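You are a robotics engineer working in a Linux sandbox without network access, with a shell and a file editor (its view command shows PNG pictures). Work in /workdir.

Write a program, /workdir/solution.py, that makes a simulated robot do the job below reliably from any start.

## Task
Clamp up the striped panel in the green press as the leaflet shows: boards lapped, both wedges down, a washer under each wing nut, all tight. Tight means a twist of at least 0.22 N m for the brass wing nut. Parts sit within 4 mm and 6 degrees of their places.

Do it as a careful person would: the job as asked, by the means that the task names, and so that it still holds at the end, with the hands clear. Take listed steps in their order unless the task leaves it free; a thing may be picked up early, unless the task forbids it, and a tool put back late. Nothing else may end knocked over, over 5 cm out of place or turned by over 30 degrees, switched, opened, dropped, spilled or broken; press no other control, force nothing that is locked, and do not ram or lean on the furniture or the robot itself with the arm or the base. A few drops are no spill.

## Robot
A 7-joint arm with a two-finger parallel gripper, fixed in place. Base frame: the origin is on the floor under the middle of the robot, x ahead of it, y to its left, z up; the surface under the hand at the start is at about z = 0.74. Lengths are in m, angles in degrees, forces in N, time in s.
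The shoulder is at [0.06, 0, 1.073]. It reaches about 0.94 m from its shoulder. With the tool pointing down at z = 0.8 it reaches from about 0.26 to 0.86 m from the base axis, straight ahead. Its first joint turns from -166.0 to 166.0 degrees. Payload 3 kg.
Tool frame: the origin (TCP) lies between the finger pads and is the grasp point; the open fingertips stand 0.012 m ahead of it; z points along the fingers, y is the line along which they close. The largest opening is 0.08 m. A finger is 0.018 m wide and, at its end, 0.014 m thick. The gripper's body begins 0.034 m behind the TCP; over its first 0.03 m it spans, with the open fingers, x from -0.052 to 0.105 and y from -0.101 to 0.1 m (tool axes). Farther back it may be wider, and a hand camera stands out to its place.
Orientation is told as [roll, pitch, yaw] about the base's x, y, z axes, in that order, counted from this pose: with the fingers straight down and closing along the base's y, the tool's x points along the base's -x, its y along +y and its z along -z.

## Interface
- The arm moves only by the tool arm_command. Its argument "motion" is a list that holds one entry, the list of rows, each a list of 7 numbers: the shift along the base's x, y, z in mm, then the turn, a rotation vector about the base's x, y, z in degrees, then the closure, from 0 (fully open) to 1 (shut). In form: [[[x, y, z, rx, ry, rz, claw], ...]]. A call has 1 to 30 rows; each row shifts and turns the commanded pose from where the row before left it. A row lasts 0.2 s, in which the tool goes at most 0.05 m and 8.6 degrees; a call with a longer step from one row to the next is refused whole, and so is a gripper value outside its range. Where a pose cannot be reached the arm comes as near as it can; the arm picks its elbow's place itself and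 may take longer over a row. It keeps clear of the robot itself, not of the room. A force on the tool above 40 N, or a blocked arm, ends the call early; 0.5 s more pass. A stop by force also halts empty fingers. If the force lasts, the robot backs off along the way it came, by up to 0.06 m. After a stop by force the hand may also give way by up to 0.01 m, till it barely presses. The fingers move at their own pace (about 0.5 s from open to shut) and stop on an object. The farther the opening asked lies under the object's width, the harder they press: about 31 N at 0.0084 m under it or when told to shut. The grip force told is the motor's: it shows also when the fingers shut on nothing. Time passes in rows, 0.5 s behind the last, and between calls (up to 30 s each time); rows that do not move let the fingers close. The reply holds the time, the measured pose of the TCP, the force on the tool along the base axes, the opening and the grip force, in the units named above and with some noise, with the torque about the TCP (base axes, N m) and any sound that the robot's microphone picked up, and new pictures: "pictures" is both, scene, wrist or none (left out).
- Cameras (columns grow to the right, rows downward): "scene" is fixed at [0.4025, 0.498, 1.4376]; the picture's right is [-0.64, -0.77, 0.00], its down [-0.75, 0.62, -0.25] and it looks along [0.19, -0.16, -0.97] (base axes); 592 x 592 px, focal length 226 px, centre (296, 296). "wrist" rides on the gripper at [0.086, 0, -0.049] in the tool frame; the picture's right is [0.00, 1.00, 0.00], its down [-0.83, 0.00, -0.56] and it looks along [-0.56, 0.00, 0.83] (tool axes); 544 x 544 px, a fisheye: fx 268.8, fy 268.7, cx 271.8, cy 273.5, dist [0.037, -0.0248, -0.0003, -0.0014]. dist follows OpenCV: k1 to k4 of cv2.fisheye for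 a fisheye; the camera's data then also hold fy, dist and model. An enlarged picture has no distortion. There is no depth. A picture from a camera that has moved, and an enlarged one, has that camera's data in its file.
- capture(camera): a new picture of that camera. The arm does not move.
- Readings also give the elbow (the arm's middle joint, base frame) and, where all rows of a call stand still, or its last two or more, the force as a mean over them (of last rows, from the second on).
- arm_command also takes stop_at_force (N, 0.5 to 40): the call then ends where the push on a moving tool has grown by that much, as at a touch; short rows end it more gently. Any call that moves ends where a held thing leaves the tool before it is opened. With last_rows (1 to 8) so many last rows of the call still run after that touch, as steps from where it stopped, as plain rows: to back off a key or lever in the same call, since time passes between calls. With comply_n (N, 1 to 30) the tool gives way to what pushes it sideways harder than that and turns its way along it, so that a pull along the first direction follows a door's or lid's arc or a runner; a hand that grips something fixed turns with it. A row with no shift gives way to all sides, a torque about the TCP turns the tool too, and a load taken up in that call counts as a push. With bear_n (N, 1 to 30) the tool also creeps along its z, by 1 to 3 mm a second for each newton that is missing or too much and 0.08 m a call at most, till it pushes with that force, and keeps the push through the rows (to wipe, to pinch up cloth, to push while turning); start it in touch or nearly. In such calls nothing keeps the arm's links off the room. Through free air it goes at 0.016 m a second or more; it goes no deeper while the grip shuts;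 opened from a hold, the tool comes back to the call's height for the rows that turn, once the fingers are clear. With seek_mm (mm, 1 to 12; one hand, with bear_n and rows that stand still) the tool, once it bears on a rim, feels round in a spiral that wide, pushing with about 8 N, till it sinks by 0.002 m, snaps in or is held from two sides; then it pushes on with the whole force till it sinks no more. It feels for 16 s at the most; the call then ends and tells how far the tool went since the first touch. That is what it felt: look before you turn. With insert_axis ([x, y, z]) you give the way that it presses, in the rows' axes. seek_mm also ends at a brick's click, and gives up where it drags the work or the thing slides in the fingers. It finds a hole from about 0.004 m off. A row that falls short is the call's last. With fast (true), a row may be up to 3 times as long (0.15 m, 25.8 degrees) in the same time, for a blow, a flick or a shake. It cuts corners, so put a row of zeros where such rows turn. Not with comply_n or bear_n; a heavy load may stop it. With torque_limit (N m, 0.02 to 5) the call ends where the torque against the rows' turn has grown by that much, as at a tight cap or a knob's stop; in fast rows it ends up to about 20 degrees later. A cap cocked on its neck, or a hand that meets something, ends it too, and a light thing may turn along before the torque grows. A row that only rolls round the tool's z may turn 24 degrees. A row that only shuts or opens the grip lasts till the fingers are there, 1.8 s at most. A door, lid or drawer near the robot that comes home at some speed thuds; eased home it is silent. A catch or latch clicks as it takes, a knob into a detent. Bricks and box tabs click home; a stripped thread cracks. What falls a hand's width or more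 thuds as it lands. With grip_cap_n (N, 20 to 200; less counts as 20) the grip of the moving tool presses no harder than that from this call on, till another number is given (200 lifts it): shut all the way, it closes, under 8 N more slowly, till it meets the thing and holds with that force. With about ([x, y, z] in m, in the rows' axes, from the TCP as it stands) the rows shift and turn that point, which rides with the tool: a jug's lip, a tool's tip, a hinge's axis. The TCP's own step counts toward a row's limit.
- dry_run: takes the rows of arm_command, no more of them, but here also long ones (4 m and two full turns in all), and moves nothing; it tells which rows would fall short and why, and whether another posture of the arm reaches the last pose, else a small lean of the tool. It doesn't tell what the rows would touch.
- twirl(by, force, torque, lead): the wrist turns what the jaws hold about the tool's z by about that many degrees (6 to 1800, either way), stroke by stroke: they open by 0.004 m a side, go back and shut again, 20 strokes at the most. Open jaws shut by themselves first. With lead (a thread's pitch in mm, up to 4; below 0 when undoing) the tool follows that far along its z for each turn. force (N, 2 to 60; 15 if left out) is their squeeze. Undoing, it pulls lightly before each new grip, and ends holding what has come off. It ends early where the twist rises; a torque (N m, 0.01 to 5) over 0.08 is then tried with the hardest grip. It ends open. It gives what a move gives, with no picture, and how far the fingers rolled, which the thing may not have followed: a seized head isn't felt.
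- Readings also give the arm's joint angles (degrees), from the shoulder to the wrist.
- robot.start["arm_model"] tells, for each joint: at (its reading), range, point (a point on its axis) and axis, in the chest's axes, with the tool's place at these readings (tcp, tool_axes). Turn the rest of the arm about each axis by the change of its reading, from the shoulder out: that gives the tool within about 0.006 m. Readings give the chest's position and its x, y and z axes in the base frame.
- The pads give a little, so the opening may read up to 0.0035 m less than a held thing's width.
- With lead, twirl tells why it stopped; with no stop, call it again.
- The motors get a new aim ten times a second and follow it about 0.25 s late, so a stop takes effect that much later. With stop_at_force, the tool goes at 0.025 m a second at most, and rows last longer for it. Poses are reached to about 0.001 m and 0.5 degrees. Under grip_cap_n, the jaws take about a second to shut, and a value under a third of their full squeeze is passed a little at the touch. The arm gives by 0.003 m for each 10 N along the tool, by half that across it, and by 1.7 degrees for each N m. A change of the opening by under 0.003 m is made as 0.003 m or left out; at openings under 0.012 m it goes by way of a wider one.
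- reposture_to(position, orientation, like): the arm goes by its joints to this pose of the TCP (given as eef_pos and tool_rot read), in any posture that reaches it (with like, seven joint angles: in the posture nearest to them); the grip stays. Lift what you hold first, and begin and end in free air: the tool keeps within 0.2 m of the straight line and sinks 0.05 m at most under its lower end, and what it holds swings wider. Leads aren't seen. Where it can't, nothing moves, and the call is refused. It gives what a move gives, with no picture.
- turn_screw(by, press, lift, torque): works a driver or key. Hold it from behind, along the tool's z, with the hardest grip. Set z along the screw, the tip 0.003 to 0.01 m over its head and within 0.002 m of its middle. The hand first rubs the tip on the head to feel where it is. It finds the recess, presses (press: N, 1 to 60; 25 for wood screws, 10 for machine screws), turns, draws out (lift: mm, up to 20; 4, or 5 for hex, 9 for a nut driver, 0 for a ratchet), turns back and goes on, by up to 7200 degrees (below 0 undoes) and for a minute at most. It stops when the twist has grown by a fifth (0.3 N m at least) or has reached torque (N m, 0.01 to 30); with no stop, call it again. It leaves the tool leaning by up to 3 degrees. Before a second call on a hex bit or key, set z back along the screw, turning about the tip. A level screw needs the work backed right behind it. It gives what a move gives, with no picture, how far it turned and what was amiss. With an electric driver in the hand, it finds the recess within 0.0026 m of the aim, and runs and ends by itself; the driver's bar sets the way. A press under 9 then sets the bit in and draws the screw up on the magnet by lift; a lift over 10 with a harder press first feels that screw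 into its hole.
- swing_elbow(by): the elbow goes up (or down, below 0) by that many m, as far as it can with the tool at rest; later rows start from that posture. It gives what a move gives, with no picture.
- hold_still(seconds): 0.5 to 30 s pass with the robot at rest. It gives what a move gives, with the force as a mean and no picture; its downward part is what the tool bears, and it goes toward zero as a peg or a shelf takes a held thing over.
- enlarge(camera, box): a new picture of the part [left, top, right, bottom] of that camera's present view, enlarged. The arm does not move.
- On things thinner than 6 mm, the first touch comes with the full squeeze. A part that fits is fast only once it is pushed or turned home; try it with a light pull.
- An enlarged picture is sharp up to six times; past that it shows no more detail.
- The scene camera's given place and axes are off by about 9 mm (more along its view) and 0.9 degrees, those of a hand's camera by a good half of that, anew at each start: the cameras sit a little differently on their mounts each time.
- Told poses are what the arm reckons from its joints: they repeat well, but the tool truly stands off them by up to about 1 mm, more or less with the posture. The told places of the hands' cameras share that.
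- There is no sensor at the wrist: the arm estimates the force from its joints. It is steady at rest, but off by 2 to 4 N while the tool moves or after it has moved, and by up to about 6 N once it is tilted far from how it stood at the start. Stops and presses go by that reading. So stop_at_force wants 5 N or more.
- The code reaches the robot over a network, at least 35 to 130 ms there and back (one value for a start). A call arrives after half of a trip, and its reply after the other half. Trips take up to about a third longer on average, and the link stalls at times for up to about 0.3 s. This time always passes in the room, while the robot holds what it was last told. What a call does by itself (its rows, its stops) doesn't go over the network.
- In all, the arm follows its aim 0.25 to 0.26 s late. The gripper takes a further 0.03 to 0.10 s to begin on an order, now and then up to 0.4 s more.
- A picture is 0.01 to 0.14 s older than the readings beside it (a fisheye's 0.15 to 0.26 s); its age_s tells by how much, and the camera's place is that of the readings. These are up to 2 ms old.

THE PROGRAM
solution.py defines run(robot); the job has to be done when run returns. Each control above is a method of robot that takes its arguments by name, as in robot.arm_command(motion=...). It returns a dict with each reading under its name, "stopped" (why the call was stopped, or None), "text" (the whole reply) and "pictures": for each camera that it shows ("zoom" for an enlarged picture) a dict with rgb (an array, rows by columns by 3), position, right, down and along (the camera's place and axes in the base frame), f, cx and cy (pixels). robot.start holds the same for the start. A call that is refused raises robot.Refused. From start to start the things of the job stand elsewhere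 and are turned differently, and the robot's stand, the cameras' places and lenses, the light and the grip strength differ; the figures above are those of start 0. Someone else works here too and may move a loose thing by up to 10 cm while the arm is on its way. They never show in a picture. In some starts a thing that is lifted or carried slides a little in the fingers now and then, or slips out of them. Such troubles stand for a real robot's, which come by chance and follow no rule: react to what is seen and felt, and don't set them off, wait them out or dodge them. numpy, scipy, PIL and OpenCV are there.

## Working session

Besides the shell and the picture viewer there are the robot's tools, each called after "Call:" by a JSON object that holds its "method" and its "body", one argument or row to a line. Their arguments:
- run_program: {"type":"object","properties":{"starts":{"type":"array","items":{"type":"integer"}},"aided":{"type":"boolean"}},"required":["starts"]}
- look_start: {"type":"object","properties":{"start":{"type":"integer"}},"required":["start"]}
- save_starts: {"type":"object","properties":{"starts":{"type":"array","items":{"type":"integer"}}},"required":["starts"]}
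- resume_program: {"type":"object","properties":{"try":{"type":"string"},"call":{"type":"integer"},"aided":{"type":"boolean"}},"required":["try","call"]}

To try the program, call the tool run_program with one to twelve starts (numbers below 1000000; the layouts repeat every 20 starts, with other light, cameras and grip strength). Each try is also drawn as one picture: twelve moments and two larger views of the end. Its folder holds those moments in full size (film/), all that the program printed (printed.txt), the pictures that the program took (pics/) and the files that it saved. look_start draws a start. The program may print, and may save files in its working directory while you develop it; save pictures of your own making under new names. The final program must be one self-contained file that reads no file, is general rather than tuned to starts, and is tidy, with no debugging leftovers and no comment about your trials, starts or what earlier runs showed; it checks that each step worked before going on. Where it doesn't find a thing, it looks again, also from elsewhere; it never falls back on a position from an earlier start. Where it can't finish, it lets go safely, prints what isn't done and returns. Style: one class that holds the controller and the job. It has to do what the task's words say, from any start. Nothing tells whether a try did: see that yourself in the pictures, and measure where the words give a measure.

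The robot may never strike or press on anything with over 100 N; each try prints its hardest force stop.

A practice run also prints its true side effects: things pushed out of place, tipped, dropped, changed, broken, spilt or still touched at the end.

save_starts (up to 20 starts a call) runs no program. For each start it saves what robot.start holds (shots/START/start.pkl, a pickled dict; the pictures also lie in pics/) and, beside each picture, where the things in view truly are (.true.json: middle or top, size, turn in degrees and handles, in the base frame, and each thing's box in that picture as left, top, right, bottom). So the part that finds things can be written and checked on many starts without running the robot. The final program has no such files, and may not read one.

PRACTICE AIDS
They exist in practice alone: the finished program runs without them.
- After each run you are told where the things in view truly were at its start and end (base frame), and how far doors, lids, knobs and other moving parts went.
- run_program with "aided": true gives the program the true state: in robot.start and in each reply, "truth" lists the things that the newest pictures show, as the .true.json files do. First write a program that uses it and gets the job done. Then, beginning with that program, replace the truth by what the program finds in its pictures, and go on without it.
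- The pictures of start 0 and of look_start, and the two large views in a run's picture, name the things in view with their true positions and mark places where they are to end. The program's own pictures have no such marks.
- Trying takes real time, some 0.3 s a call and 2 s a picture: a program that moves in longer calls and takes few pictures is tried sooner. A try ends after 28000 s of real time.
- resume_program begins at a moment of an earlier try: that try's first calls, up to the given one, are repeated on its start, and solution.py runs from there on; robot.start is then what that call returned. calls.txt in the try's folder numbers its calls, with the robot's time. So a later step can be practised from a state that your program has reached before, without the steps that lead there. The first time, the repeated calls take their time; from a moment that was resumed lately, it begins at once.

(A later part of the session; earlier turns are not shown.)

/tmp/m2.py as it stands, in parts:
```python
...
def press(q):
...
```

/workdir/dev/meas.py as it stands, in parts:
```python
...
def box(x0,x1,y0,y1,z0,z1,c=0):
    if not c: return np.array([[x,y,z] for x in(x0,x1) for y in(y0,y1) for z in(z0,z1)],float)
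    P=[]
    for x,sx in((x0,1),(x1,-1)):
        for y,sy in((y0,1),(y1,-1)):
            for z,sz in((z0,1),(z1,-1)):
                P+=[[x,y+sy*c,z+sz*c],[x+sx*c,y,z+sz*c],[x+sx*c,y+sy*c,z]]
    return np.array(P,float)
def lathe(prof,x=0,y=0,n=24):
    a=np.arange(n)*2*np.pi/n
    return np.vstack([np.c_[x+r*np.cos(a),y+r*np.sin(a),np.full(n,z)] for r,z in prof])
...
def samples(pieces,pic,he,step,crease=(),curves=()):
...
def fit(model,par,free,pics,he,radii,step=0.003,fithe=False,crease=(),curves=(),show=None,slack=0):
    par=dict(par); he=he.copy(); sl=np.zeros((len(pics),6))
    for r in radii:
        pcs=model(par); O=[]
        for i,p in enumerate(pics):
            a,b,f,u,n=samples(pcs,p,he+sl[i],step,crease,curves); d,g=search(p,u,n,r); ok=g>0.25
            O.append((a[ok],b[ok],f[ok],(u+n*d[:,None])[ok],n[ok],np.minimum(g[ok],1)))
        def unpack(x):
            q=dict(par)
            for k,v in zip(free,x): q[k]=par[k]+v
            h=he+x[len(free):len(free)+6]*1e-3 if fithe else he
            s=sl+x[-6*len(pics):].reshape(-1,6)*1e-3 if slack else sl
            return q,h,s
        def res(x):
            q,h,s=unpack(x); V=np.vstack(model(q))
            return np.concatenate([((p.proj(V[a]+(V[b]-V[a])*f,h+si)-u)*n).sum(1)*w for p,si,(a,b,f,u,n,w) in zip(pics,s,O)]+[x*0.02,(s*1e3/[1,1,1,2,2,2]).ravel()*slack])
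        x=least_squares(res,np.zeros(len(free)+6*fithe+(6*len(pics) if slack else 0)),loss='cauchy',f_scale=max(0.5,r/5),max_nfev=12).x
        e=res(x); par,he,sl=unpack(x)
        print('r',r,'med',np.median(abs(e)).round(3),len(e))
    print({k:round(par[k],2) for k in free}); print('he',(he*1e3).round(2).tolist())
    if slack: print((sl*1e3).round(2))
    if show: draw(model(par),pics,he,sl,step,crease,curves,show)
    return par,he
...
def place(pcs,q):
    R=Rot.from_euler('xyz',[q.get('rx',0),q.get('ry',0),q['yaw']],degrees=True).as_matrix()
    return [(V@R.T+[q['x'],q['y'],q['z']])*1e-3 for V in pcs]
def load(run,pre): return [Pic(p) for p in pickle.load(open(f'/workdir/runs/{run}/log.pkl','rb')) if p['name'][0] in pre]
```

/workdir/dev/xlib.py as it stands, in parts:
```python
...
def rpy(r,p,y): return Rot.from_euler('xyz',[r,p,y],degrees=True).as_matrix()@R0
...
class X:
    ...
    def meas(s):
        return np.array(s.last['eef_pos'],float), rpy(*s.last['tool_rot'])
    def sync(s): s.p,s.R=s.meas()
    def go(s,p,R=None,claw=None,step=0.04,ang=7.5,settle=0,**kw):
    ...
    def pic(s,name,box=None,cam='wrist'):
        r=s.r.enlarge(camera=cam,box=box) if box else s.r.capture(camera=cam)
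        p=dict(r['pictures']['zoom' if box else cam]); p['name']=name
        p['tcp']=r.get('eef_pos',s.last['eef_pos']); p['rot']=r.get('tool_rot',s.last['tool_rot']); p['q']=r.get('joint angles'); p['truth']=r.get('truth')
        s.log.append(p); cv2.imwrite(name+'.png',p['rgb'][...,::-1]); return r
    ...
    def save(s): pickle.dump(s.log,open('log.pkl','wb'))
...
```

View /tmp/a.png

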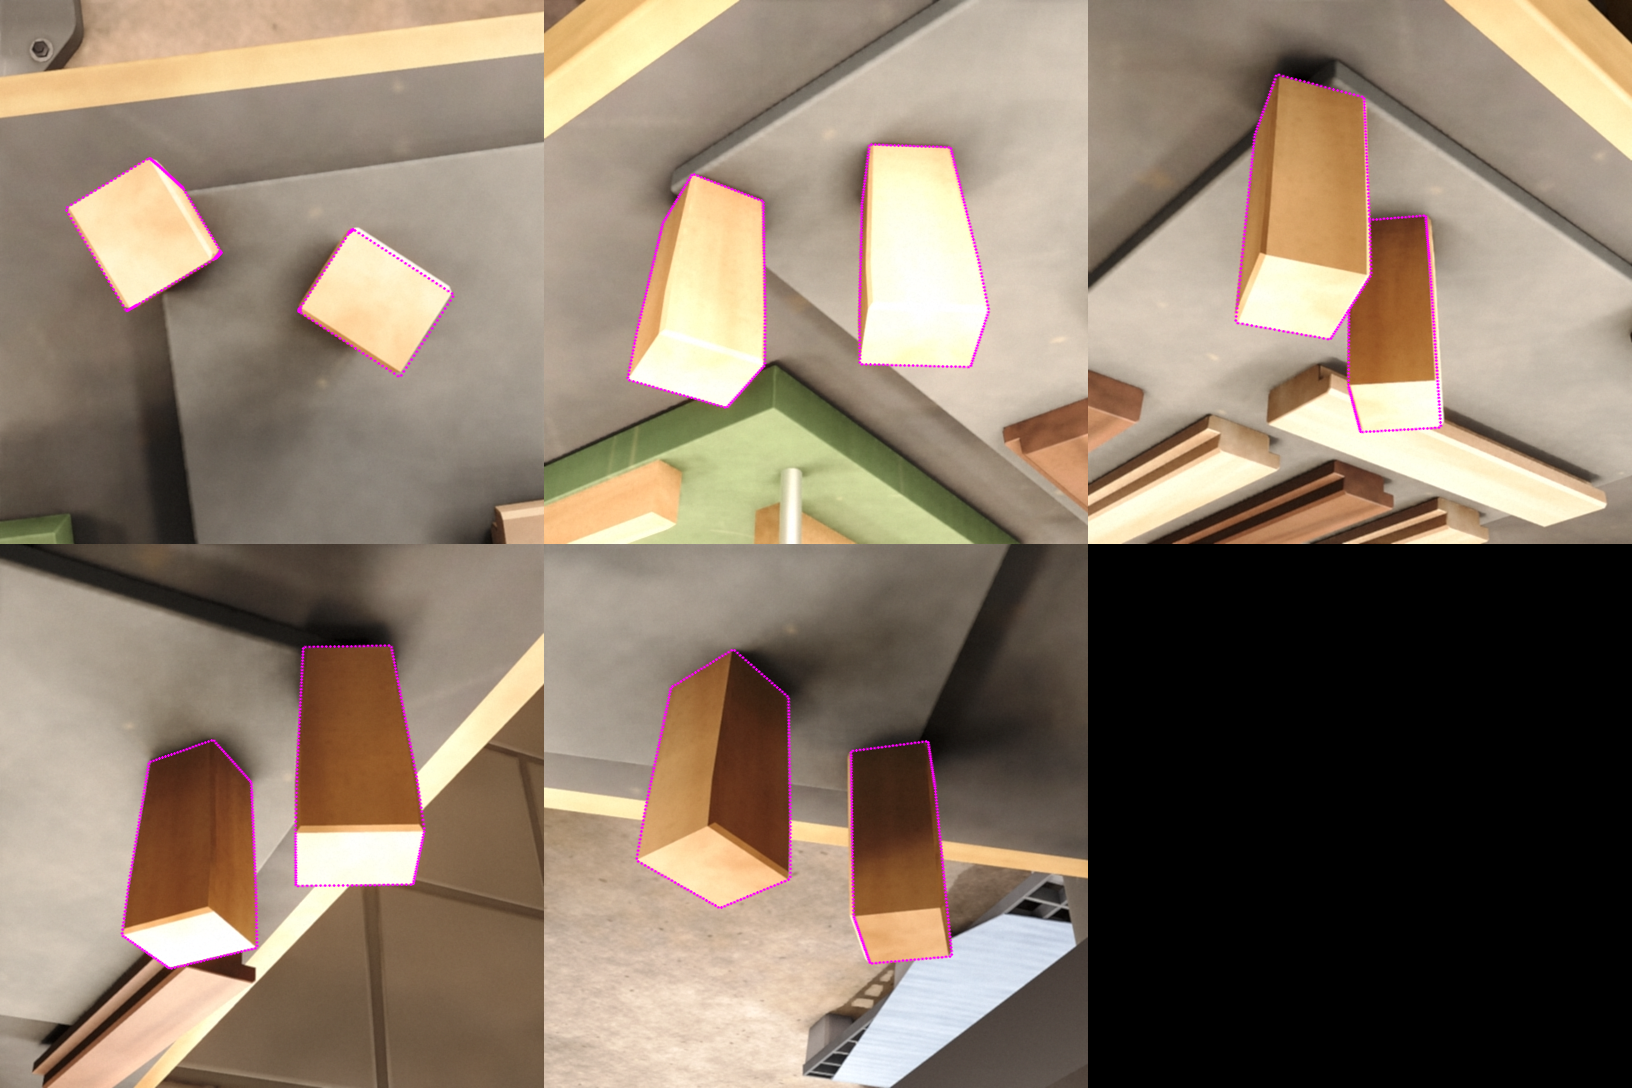

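View /tmp/b.png

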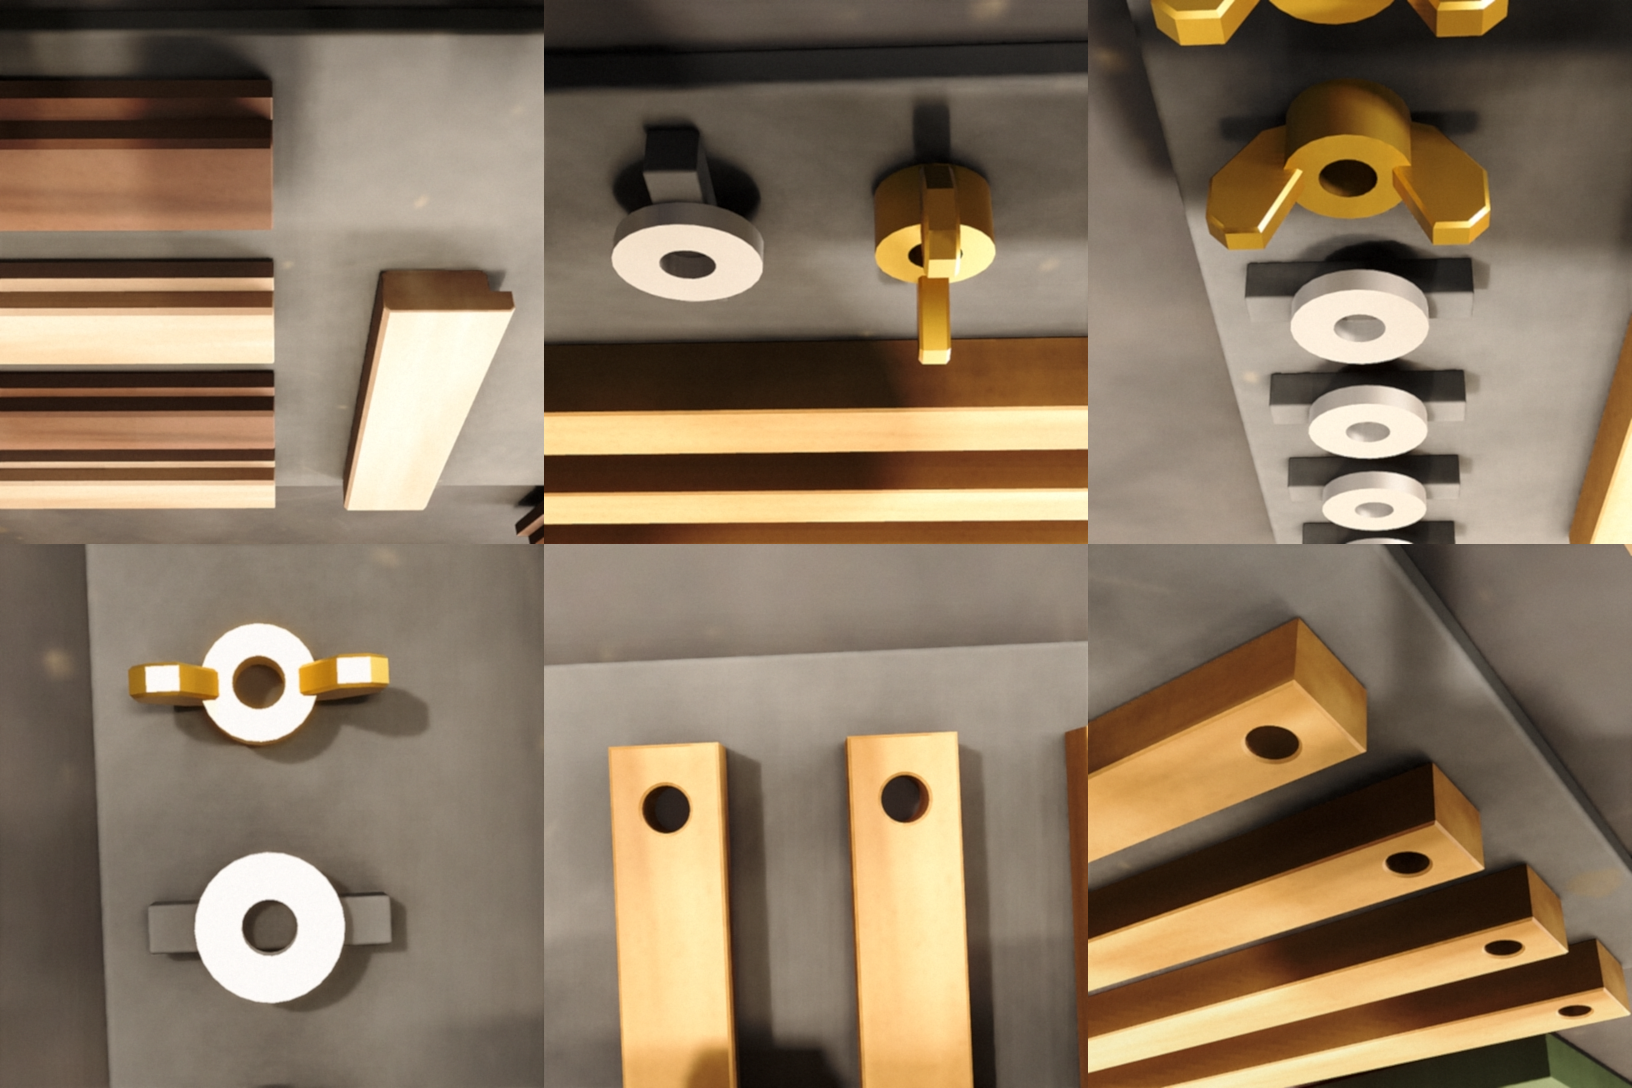

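```bash
cd /workdir; sed -i 's|(s\*1e3/\[1,1,1,2,2,2\]).ravel()\*slack\])|np.tile((s*1e3/[1,1,1,2,2,2]).ravel()*slack/10,100)])|; s|print({k:round(par\[k\],2) for k in free})|print({k:round(float(par[k]),2) for k in free})|; s|if slack: print((sl\*1e3).round(2))|if slack: print("slack",abs(sl*1e3).max(0).round(2))|; s|e=res(x); par|e=res(x)[:sum(len(o[0]) for o in O)]; par|' dev/meas.py
cat > /tmp/m3.py <<'EOF'
import sys; sys.path.insert(0,'/workdir/dev'); sys.path.insert(0,'/tmp')
from meas import *
par0,he=pickle.load(open('/tmp/press.pkl','rb'))
def rings(L): return np.array([[sx*a,sy*b,z] for a,b,z in L for sx in(-1,1) for sy in(-1,1)],float)
def wedge(q):
    f=lambda z:q['a0']+(q['a1']-q['a0'])*(z+26)/52
    V=rings([(f(-26),q['w0'],-26),(f(q['z1']),q['w'],q['z1']),(f(q['zt']-q['c']),q['w'],q['zt']-q['c']),(f(q['zt']),q['w']-q['c'],q['zt'])])
    return place([V],q)+place([V],{k:q[k+'2_'] for k in('x','y','z','yaw')})
W=load('007_start0','W')
par=dict(x=334.8,y=464.8,z=774,yaw=-123,x2_=321,y2_=414.5,z2_=774,yaw2_=31,a0=10,a1=12.5,w0=8.5,z1=-18,zt=26,w=11,c=1)
par,_=fit(wedge,par,list(par),W,he,[8,5,3,2],step=.001,slack=3,show='/tmp/a1.png')
def board(q):
    c=q['c']
    return place([box(q['u0'],q['u1'],-q['L'],q['L'],q['zu'],q['zt'],c),box(q['l0'],q['l1'],-q['L'],q['L'],-7,q['zl'],c)],q)
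B=load('007_start0','B')+[p for p in load('004_start0','b')]+[p for p in load('003_start0','b') if p.name=='b0z']
par=dict(x=534,y=534,z=755,yaw=-82,u0=-18,u1=12,l0=-12,l1=18,L=80,zu=0,zt=7,zl=0,c=.5)
par,_=fit(board,par,['x','y','z','yaw'],B,he,[8,5],step=.002)
par,_=fit(board,par,['x','z','yaw','u0','u1','l0','l1','zu','zt','zl','c'],B,he,[4,3,2],step=.001,slack=3,show='/tmp/a2.png')
def caul(q):
    P=[box(-q['L'],q['L'],-q['w'],q['w'],-8,q['h'],q['c']),lathe([(q['r'],q['h']),(q['r'],q['h']-.01)],-132,0,40)]
    return place(P,q)
C=load('007_start0','C')
par=dict(x=542,y=-123,z=756,yaw=2.3,L=145,w=11,h=8,c=.4,r=4.7)
par,_=fit(caul,par,['x','y','z','yaw'],C,he,[8,5],step=.001,curves=(1,))
par,_=fit(caul,par,list(par),C,he,[4,3],step=.0007,curves=(1,),slack=3)
def washer(q):
    return place([lathe([(q['R'],q['h']),(q['R'],-2)],0,0,48),lathe([(q['r'],q['h']),(q['r'],q['h']-.01)],0,0,32)],q)
N=load('007_start0','N')
par=dict(x=564,y=-184,z=758,yaw=0,R=12,r=4.2,h=2)
par,_=fit(washer,par,['x','y','z'],N,he,[8,5],step=.001,curves=(1,),crease=(0,))
par,_=fit(washer,par,['x','y','z','R','r','h'],N,he,[4,3],step=.001,curves=(1,),crease=(0,),slack=3)
def nut(q):
    P=[lathe([(q['R'],q['h']),(q['R'],0)],0,0,48),lathe([(q['r'],q['h']),(q['r'],q['h']-.01)],0,0,32)]
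    pr=[(q[f'a{i}'],q[f'b{i}']) for i in range(7)]
    for s in(-1,1): P.append(np.array([[s*a,y,b] for a,b in pr for y in(-q['t'],q['t'])]))
    return place(P,q)
par=dict(x=524.5,y=-185.5,z=748,yaw=92,R=9,r=4,h=12,t=2.3,a0=7,b0=2,a1=13,b1=3,a2=20,b2=12,a3=20,b3=19,a4=17,b4=23,a5=13,b5=23,a6=6.5,b6=12)
par,_=fit(nut,par,['x','y','z','yaw','R','h'],N,he,[12,8,5],step=.001,curves=(1,),crease=(0,))
par,_=fit(nut,par,[k for k in par if k not in('a0',)],N,he,[14,10,6,4,3],step=.0007,curves=(1,),crease=(0,),slack=3,show='/tmp/a3.png')
EOF
python3 /tmp/m3.py | grep -v '^he'; python3 -c "
from PIL import Image
a=Image.open('/tmp/a1.png');b=Image.open('/tmp/a2.png');c=Image.open('/tmp/a3.png')
m=Image.new('RGB',(1632,1088))
m.paste(a.crop((1088,0,1632,544)),(0,0)); m.paste(b.crop((544,0,1088,544)),(544,0)); m.paste(b.crop((0,0,544,544)),(1088,0)); m.paste(c.crop((544,0,1632,544)),(0,544)); m.paste(c.crop((0,544,544,1088)),(1088,544)); m.save('/tmp/a.png')"
```

```text
r 8 med 0.549 1861
r 5 med 0.47 1870
r 3 med 0.394 1902
r 2 med 0.366 1840
{'x': 334.55, 'y': 464.39, 'z': 773.38, 'yaw': -123.63, 'x2_': 320.48, 'y2_': 413.88, 'z2_': 773.39, 'yaw2_': 30.48, 'a0': 10.06, 'a1': 12.76, 'w0': 10.11, 'z1': -24.62, 'zt': 26.07, 'w': 10.58, 'c': 0.18}
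slack [0.5  0.27 0.45 0.37 0.53 0.54]
r 8 med 1.025 1160
r 5 med 0.852 1163
{'x': 533.85, 'y': 533.65, 'z': 753.68, 'yaw': -82.01}
r 4 med 0.174 2276
r 3 med 0.095 1796
r 2 med 0.088 1773
{'x': 533.41, 'z': 754.29, 'yaw': -82.05, 'u0': -17.65, 'u1': 10.94, 'l0': -11.86, 'l1': 17.92, 'zu': 0.31, 'zt': 7.29, 'zl': 4.2, 'c': 0.88}
slack [0.92 0.5  0.7  0.43 0.88 0.52]
r 8 med 0.701 763
r 5 med 0.616 773
{'x': 541.23, 'y': -122.68, 'z': 755.2, 'yaw': 2.47}
r 4 med 0.167 1045
r 3 med 0.15 932
{'x': 540.93, 'y': -123.17, 'z': 756.52, 'yaw': 2.32, 'L': 144.13, 'w': 10.43, 'h': 6.16, 'c': -0.48, 'r': 4.68}
slack [0.53 0.18 0.26 0.6  0.87 1.26]
r 8 med 0.838 880
r 5 med 0.849 873
{'x': 563.96, 'y': -183.93, 'z': 757.48}
r 4 med 0.145 867
r 3 med 0.14 873
{'x': 564.08, 'y': -183.84, 'z': 757.36, 'R': 12.06, 'r': 4.43, 'h': 2.12}
slack [0.27 0.46 0.38 0.4  0.18 0.11]
r 12 med 1.364 979
r 8 med 1.216 998
r 5 med 1.031 961
{'x': 524.66, 'y': -185.56, 'z': 747.38, 'yaw': 92.41, 'R': 9.45, 'h': 11.09}
r 14 med 0.614 1527
r 10 med 0.587 1477
r 6 med 0.5 1494
r 4 med 0.429 1295
r 3 med 0.349 1250
{'x': 524.71, 'y': -185.7, 'z': 747.65, 'yaw': 92.58, 'R': 9.55, 'r': 4.14, 'h': 10.91, 't': 2.43, 'b0': 1.59, 'a1': 12.6, 'b1': 2.98, 'a2': 18.62, 'b2': 10.67, 'a3': 20.05, 'b3': 18.61, 'a4': 17.36, 'b4': 21.66, 'a5': 10.38, 'b5': 17.8, 'a6': 63.03, 'b6': 126.53}
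slack [0.17 0.42 0.52 0.27 0.33 0.31]
```

View /tmp/a.png

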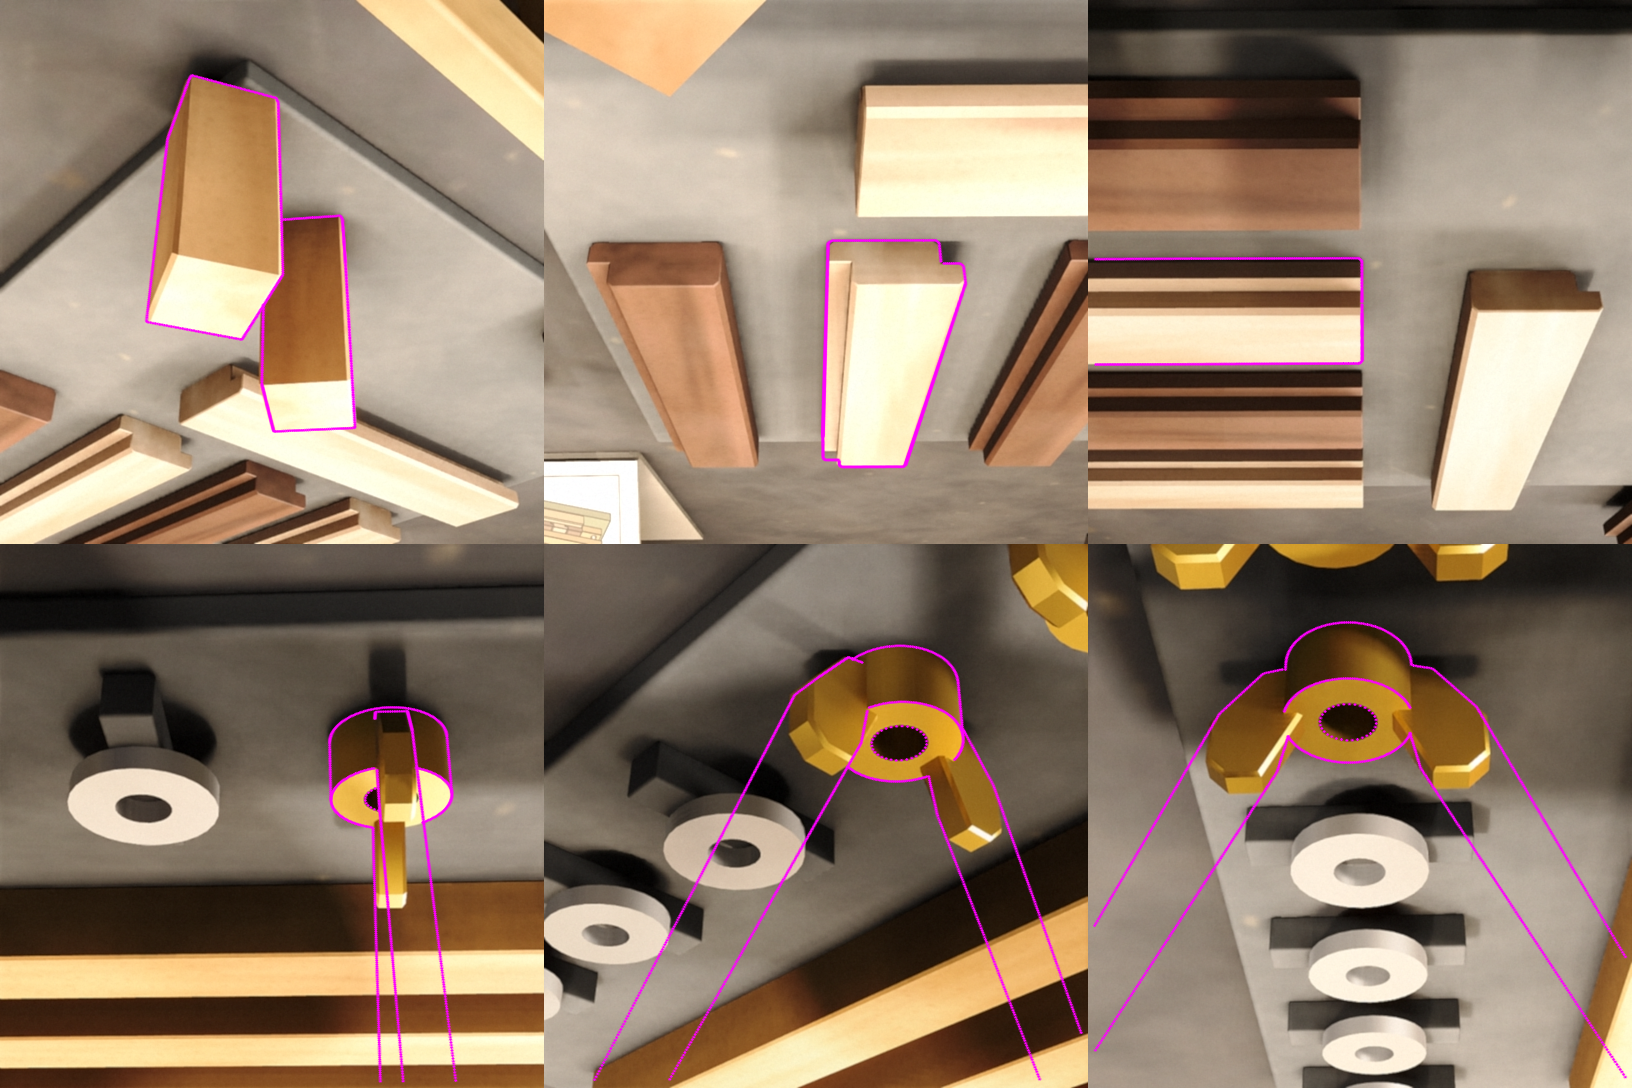

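```bash
cd /workdir/runs; python3 -c "
from PIL import Image
m=Image.new('RGB',(1700,900))
a=Image.open('007_start0/W15.png').crop((130,55,370,455)).resize((540,900),Image.BICUBIC); m.paste(a,(0,0))
a=Image.open('007_start0/W16.png').crop((110,90,440,440)).resize((660,700),Image.BICUBIC); m.paste(a,(540,0))
a=Image.open('007_start0/W17.png').crop((80,90,280,390)).resize((500,750),Image.BICUBIC); m.paste(a,(1200,0))
m.save('/tmp/a.png')"
cat > /tmp/m4.py <<'EOF'
import sys; sys.path.insert(0,'/workdir/dev'); sys.path.insert(0,'/tmp')
from meas import *
par0,he=pickle.load(open('/tmp/press.pkl','rb'))
N=load('007_start0','N')
def nut(q):
    P=[lathe([(q['R'],q['h']),(q['R'],0)],0,0,48),lathe([(q['r'],q['h']),(q['r'],q['h']-.01)],0,0,32)]
    pr=[(q[f'a{i}'],q[f'b{i}']) for i in range(7)]
    for s in(-1,1): P.append(np.array([[s*a,y,b] for a,b in pr for y in(-q['t'],q['t'])]))
    return place(P,q)
par=dict(x=524.7,y=-185.7,z=747.6,yaw=92.5,R=9.5,r=4.1,h=11,t=2.3,a0=7,b0=1.6,a1=12.6,b1=3,a2=19,b2=11.5,a3=20,b3=18.6,a4=17.4,b4=21.7,a5=12.5,b5=21,a6=6,b6=11)
par,_=fit(nut,par,[k for k in par if k not in('a0','b6')],N,he,[10,6,4,3],step=.0007,curves=(1,),crease=(0,),slack=3,show='/tmp/a3.png')
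EOF
python3 /tmp/m4.py | tail -4
```

```text
r 3 med 0.369 1477
{'x': 524.71, 'y': -185.71, 'z': 747.62, 'yaw': 92.45, 'R': 9.55, 'r': 4.14, 'h': 10.91, 't': 2.37, 'b0': 1.29, 'a1': 13.64, 'b1': 3.31, 'a2': 19.5, 'b2': 11.97, 'a3': 20.1, 'b3': 18.34, 'a4': 17.48, 'b4': 21.59, 'a5': 12.05, 'b5': 21.61, 'a6': 6.86}
he [1.54, 1.03, -6.63, 2.69, 0.84, 0.22]
slack [0.19 0.4  0.39 0.22 0.37 0.21]
```

View /tmp/a.png

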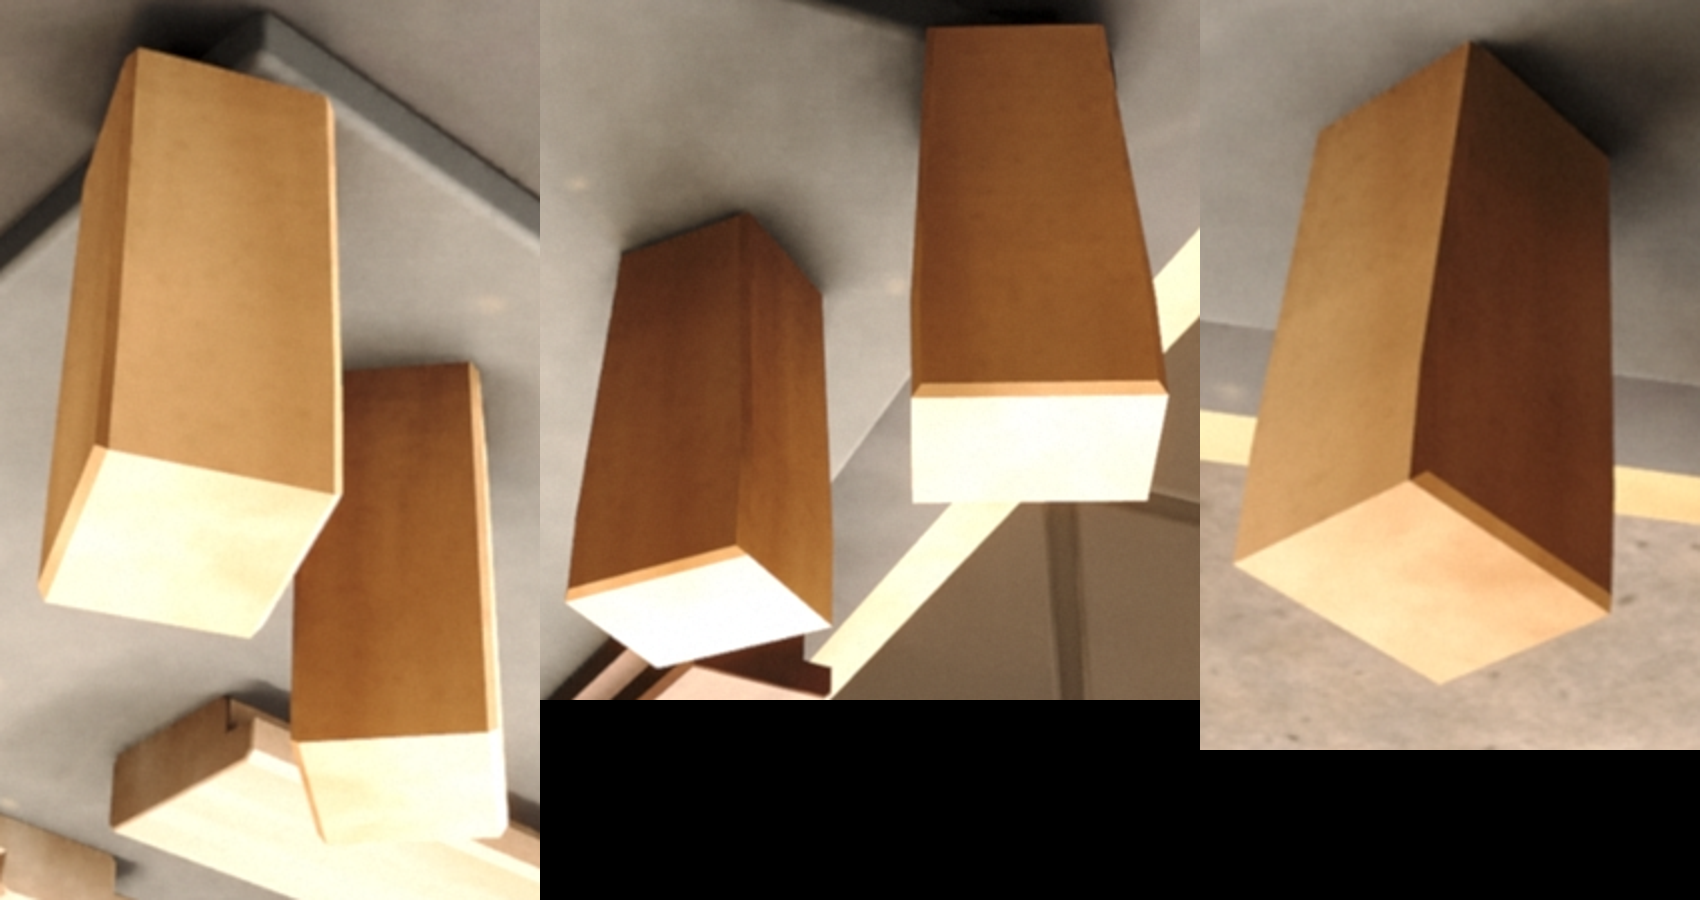

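```bash
cd /workdir; cat > /tmp/m5.py <<'EOF'
import sys; sys.path.insert(0,'/workdir/dev'); sys.path.insert(0,'/tmp')
from meas import *
par0,he=pickle.load(open('/tmp/press.pkl','rb'))
def wedge(q):
    c=q['c']; V=[]
    for y,k in((q['w'],c),(q['w']-c,0)):
        for s in(-1,1):
            V+=[[-q['a0']+k,s*y,-26+k],[q['b0']-k,s*y,-26+k],[q['b1']-k,s*y,q['zb']],[q['b2']-k,s*y,q['zt']-k],[-q['a2']+k,s*y,q['zt']-k],[-q['a1']+k,s*y,q['za']]]
    V=np.array(V)
    return place([V],q)+place([V],{k:q[k+'2_'] for k in('x','y','z','yaw')})
W=load('007_start0','W')
for flip in (0,180):
  par=dict(x=334.6,y=464.4,z=773.4,yaw=-123,x2_=320.5,y2_=414,z2_=773.4,yaw2_=31+flip,a0=10,b0=10,a1=12.5,b1=12.5,a2=12.5,b2=12.5,za=12,zb=12,zt=26,w=11,c=1)
  par,_=fit(wedge,par,[k for k in par if k not in('za','zb','a2')],W,he,[5,3],step=.001,slack=3)
  par,_=fit(wedge,par,[k for k in par if k not in('a2',)],W,he,[3,2],step=.001,slack=3)
import m2
def press(q):
    P=m2.press(dict(q,b1=q['b1']))
    V=np.array([[x,y,z] for y in(-q['bw']+.4,q['bw']-.4) for x,z in((q['bb'],0),(q['b2'],0),(q['b2'],q['bh']),(q['bt'],q['bh']))])
    P[4]=place([V],q)[0]
    return P
samples.ground=0
E=load('007_start0','E')[:4]+load('004_start0','w')[:3]
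par=dict(par0,bb=108,bt=109.5)
par,_=fit(lambda q:[press(q)[i] for i in (0,4,5,6,7)],par,['x','y','z','bb','bt','b0','b2','si','so','bh'],E,he,[6,4,3],step=.001,slack=3)
EOF
python3 /tmp/m5.py | grep -v '^he'; python3 -c "
from PIL import Image
m=Image.new('RGB',(1500,700))
m.paste(Image.open('runs/004_start0/wb_top.png').crop((170,30,370,410)).resize((368,700),Image.BICUBIC),(0,0))
m.paste(Image.open('runs/004_start0/wb_a.png').crop((30,180,410,380)).resize((1130,595),Image.BICUBIC),(370,0)); m.save('/tmp/a.png')"
```

```text
r 5 med 0.263 1793
r 3 med 0.215 1791
{'x': 334.69, 'y': 464.51, 'z': 773.57, 'yaw': -122.95, 'x2_': 320.3, 'y2_': 414.01, 'z2_': 773.55, 'yaw2_': 31.07, 'a0': 10.02, 'b0': 10.33, 'a1': 12.25, 'b1': 12.55, 'b2': 12.79, 'zt': 26.17, 'w': 11.07, 'c': 1.08}
slack [0.45 0.46 0.24 0.47 0.47 0.55]
r 3 med 0.21 1794
r 2 med 0.211 1806
{'x': 334.68, 'y': 464.51, 'z': 773.57, 'yaw': -122.92, 'x2_': 320.29, 'y2_': 414.02, 'z2_': 773.57, 'yaw2_': 31.07, 'a0': 10.02, 'b0': 10.33, 'a1': 12.33, 'b1': 12.57, 'b2': 12.79, 'za': 13.37, 'zb': 11.97, 'zt': 26.17, 'w': 11.07, 'c': 1.09}
slack [0.42 0.46 0.25 0.41 0.41 0.42]
r 5 med 0.254 1793
r 3 med 0.217 1867
{'x': 334.71, 'y': 464.52, 'z': 773.57, 'yaw': -122.99, 'x2_': 320.59, 'y2_': 414.18, 'z2_': 773.57, 'yaw2_': 211.04, 'a0': 9.95, 'b0': 10.43, 'a1': 12.26, 'b1': 12.55, 'b2': 12.79, 'zt': 26.14, 'w': 11.07, 'c': 1.08}
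slack [0.38 0.46 0.28 0.42 0.39 0.42]
r 3 med 0.222 1871
r 2 med 0.208 1876
{'x': 334.69, 'y': 464.51, 'z': 773.57, 'yaw': -122.95, 'x2_': 320.58, 'y2_': 414.18, 'z2_': 773.58, 'yaw2_': 211.04, 'a0': 9.96, 'b0': 10.44, 'a1': 12.31, 'b1': 12.63, 'b2': 12.8, 'za': 12.14, 'zb': 13.96, 'zt': 26.14, 'w': 11.07, 'c': 1.1}
slack [0.34 0.45 0.3  0.47 0.42 0.35]
r 6 med 0.162 3703
r 4 med 0.149 3722
r 3 med 0.138 3717
{'x': 509.59, 'y': 243.64, 'z': 759.11, 'bb': 109.64, 'bt': 109.46, 'b0': 101.89, 'b2': 120.19, 'si': 10.53, 'so': 33.44, 'bh': 25.62}
slack [0.17 0.3  0.64 0.8  2.32 0.87]
```

View /tmp/a.png

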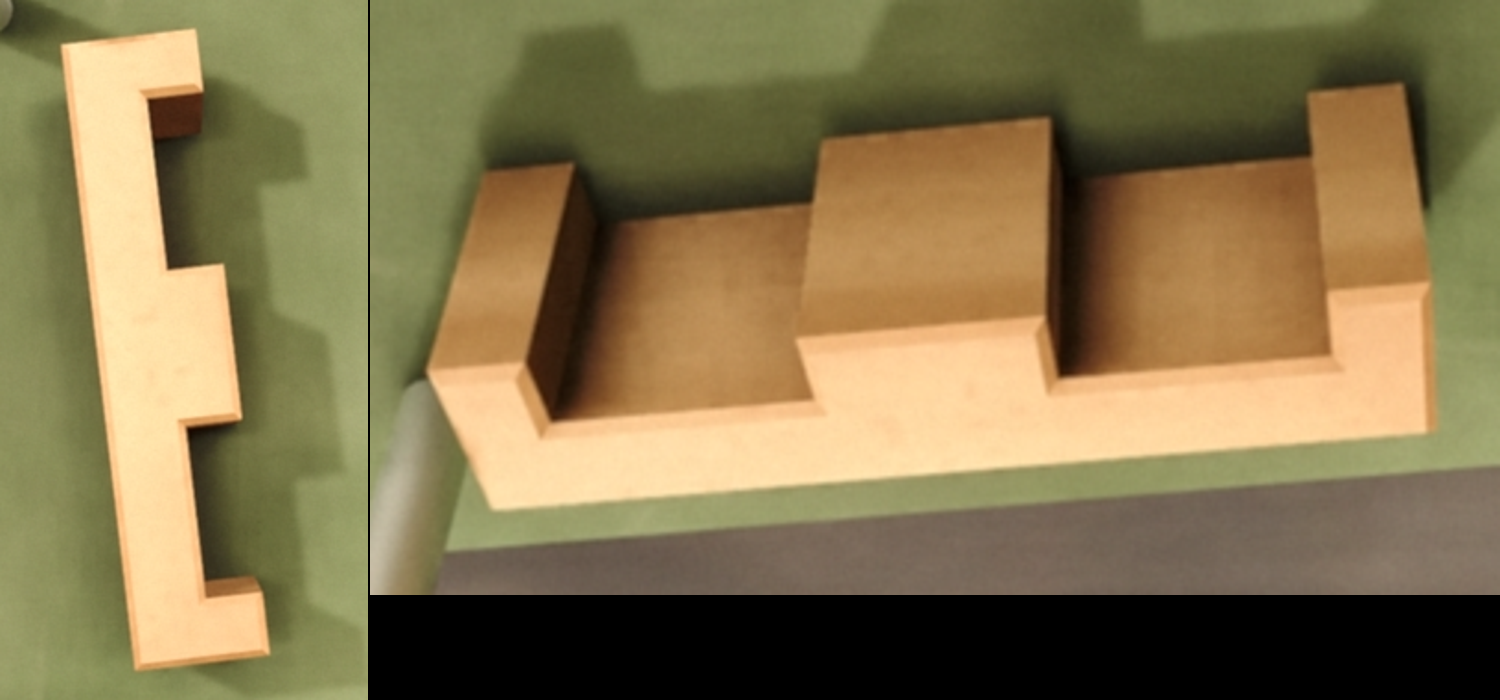

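```bash
cd /workdir
cat dev/xlib.py > solution.py; cat >> solution.py <<'EOF'
def run(robot):
    x=X(robot)
    x.go([0.45,0.0,1.05]); x.go([0.5,-0.36,0.95])
    print(robot.dry_run(motion=[[[0,0,-100,0,0,0,0],[600,0,0,0,0,0,0]]]))
    print(robot.dry_run(motion=[[[0,0,-100,0,0,0,0]]]))
    print(robot.dry_run(motion=[[[0,0,0,0,0,-90,0],[0,0,0,0,0,-90,0],[0,0,0,0,0,-90,0]]]))
    for t in (0,20,30,40,50,60,-30,-45,-55,-65,-75):
        R=rpy(0,-t,0)
        px=0.56 if t>0 else 0.45
        x.go([px,-0.36,0.87],R,claw=0.6,settle=1)
        r=x.go([px,-0.36,0.745],R,step=0.005,stop_at_force=5)
        print(t,r['eef_pos'],r['tool_rot'],r['force'],r['ft_torque'],r['joint angles'])
        if t==0:
            print(r['text'])
            r=robot.arm_command(motion=[[[0,0,0,0,0,0,0.6]]*3]); print(r['eef_pos'],r['force'])
            r=robot.arm_command(motion=[[[0,0,10,0,0,0,0.6],[0,0,0,0,0,0,0.6]]]); print(r['eef_pos'],r['force']); x.last=r; x.sync()
        if t in(40,-55): x.pic(f's{t}',[370,60,490,180],cam='scene')
        x.go([px,-0.36,0.87],R)
EOF
```

```text
(no output)
```

Call:
{"method": "run_program", "body": {
  "starts": [0]
}}

```text
start 0: the program ran to its end; ended at 96 s after 42 calls; force stops 3, the hardest at 40 N; side effects: none; picture: runs/008_start0/film.png
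truly, at the start (base frame, m): walnut edge board middle [0.543, 0.47, 0.755], turned -82.0 degrees; pale lapped board middle [0.517, 0.66, 0.755], turned -82.0 degrees; walnut lapped board middle [0.288, 0.632, 0.755], turned -1.0 degrees; pale lapped board middle [0.534, 0.534, 0.755], turned -82.0 degrees; walnut lapped board middle [0.525, 0.597, 0.755], turned -82.0 degrees; pale edge board middle [0.398, 0.583, 0.755], turned 8.0 degrees; beech wedge middle [0.335, 0.464, 0.774], turned -123.0 degrees; beech wedge middle [0.321, 0.414, 0.774], turned 31.0 degrees; oak caul middle [0.536, 0.021, 0.756], turned 2.0 degrees; thick washer middle [0.564, -0.184, 0.758], turned -88.0 degrees; oak caul middle [0.538, -0.027, 0.756], turned 2.0 degrees; thick washer middle [0.604, -0.182, 0.758], turned -88.0 degrees; oak caul middle [0.54, -0.075, 0.756], turned 2.0 degrees; thick washer middle [0.643, -0.18, 0.758], turned -88.0 degrees; oak caul middle [0.542, -0.123, 0.756], turned 2.0 degrees; thick washer middle [0.683, -0.179, 0.758], turned -88.0 degrees
truly, at the end (base frame, m): walnut edge board middle [0.543, 0.47, 0.755], turned -82.0 degrees; pale lapped board middle [0.517, 0.66, 0.755], turned -82.0 degrees; walnut lapped board middle [0.288, 0.632, 0.755], turned -1.0 degrees; pale lapped board middle [0.534, 0.534, 0.755], turned -82.0 degrees; walnut lapped board middle [0.525, 0.597, 0.755], turned -82.0 degrees; pale edge board middle [0.398, 0.583, 0.755], turned 8.0 degrees; beech wedge middle [0.335, 0.464, 0.774], turned -123.0 degrees; beech wedge middle [0.321, 0.414, 0.774], turned 31.0 degrees; oak caul middle [0.536, 0.021, 0.756], turned 2.0 degrees; thick washer middle [0.564, -0.184, 0.758], turned -88.0 degrees; oak caul middle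 [0.538, -0.027, 0.756], turned 2.0 degrees; thick washer middle [0.604, -0.182, 0.758], turned -88.0 degrees; oak caul middle [0.54, -0.075, 0.756], turned 2.0 degrees; thick washer middle [0.643, -0.18, 0.758], turned -88.0 degrees; oak caul middle [0.542, -0.123, 0.756], turned 2.0 degrees; thick washer middle [0.683, -0.179, 0.758], turned -88.0 degrees
ose is now the measured one
30 [0.5606, -0.3599, 0.755] [0.0, -29.8, 0.0] [0.2, -0.7, 0.4] [-0.01, 0.21, -0.17] [101.5, -52.8, -147.9, 117.0, -55.1, -1.0, -6.0]
stopped stopped in row 23: the force on the tool changed by as much as was asked; the commanded pose now lies on the row's line, as far along as the tool got
40 [0.5591, -0.3603, 0.7638] [0.1, -39.9, -0.1] [-0.1, -1.0, 3.8] [-0.05, 0.66, -0.15] [100.0, -54.8, -148.8, 119.6, -51.0, -13.6, -13.0]
stopped stopped in row 20: the force on the tool changed by as much as was asked; the commanded pose now lies on the row's line, as far along as the tool got
50 [0.5613, -0.3594, 0.7814] [0.0, -49.8, 0.0] [-5.8, 4.3, 11.0] [-0.18, 1.84, -0.82] [94.2, -59.3, -144.2, 121.3, -49.2, -21.3, -21.0]
stopped stopped in row 16: the force on the tool changed by as much as was asked; the commanded pose now lies on the row's line, as far along as the tool got
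60 [0.5597, -0.3605, 0.8012] [-0.1, -60.3, 0.1] [1.5, 0.5, -0.4] [-0.17, 0.24, -0.48] [84.0, -68.4, -135.8, 122.8, -50.1, -24.7, -31.7]
stopped stopped in row 25: the force on the tool changed by as much as was asked; the commanded pose now lies on the row's line, as far along as the tool got
-30 [0.4492, -0.3601, 0.7553] [-0.1, 29.9, 0.0] [-0.4, -1.1, 1.1] [0.19, 0.17, 0.0] [108.6, -48.3, -143.3, 106.8, -48.6, 69.7, -6.0]
stopped stopped in row 25: the force on the tool changed by as much as was asked; the commanded pose now lies on the row's line, as far along as the tool got
-45 [0.4502, -0.3601, 0.755] [0.0, 45.1, -0.1] [-0.8, 0.0, 1.6] [0.19, 0.02, 0.05] [114.2, -57.2, -142.1, 93.6, -51.0, 90.8, -5.1]
stopped stopped in row 24: the force on the tool changed by as much as was asked; the commanded pose now lies on the row's line, as far along as the tool got
-55 [0.4507, -0.36, 0.7566] [0.1, 54.8, 0.4] [-1.0, -2.2, 1.5] [0.21, 0.01, -0.06] [117.7, -63.7, -141.0, 84.4, -53.8, 103.9, -5.5]
stopped stopped in row 22: the force on the tool changed by as much as was asked; the commanded pose now lies on the row's line, as far along as the tool got
-65 [0.4502, -0.3601, 0.7682] [0.3, 64.9, -0.1] [-1.4, -1.2, -0.2] [0.15, 0.22, 0.06] [121.7, -69.8, -140.2, 74.2, -56.2, 117.5, -6.8]
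stopped stopped in row 20: the force on the tool changed by as much as was asked; the commanded pose now lies on the row's line, as far along as the tool got
-75 [0.4498, -0.3594, 0.7788] [-0.8, 75.0, -0.8] [1.3, -1.5, 1.1] [0.28, 0.16, 0.01] [126.4, -76.1, -139.9, 64.1, -60.7, 129.9, -9.6]
```

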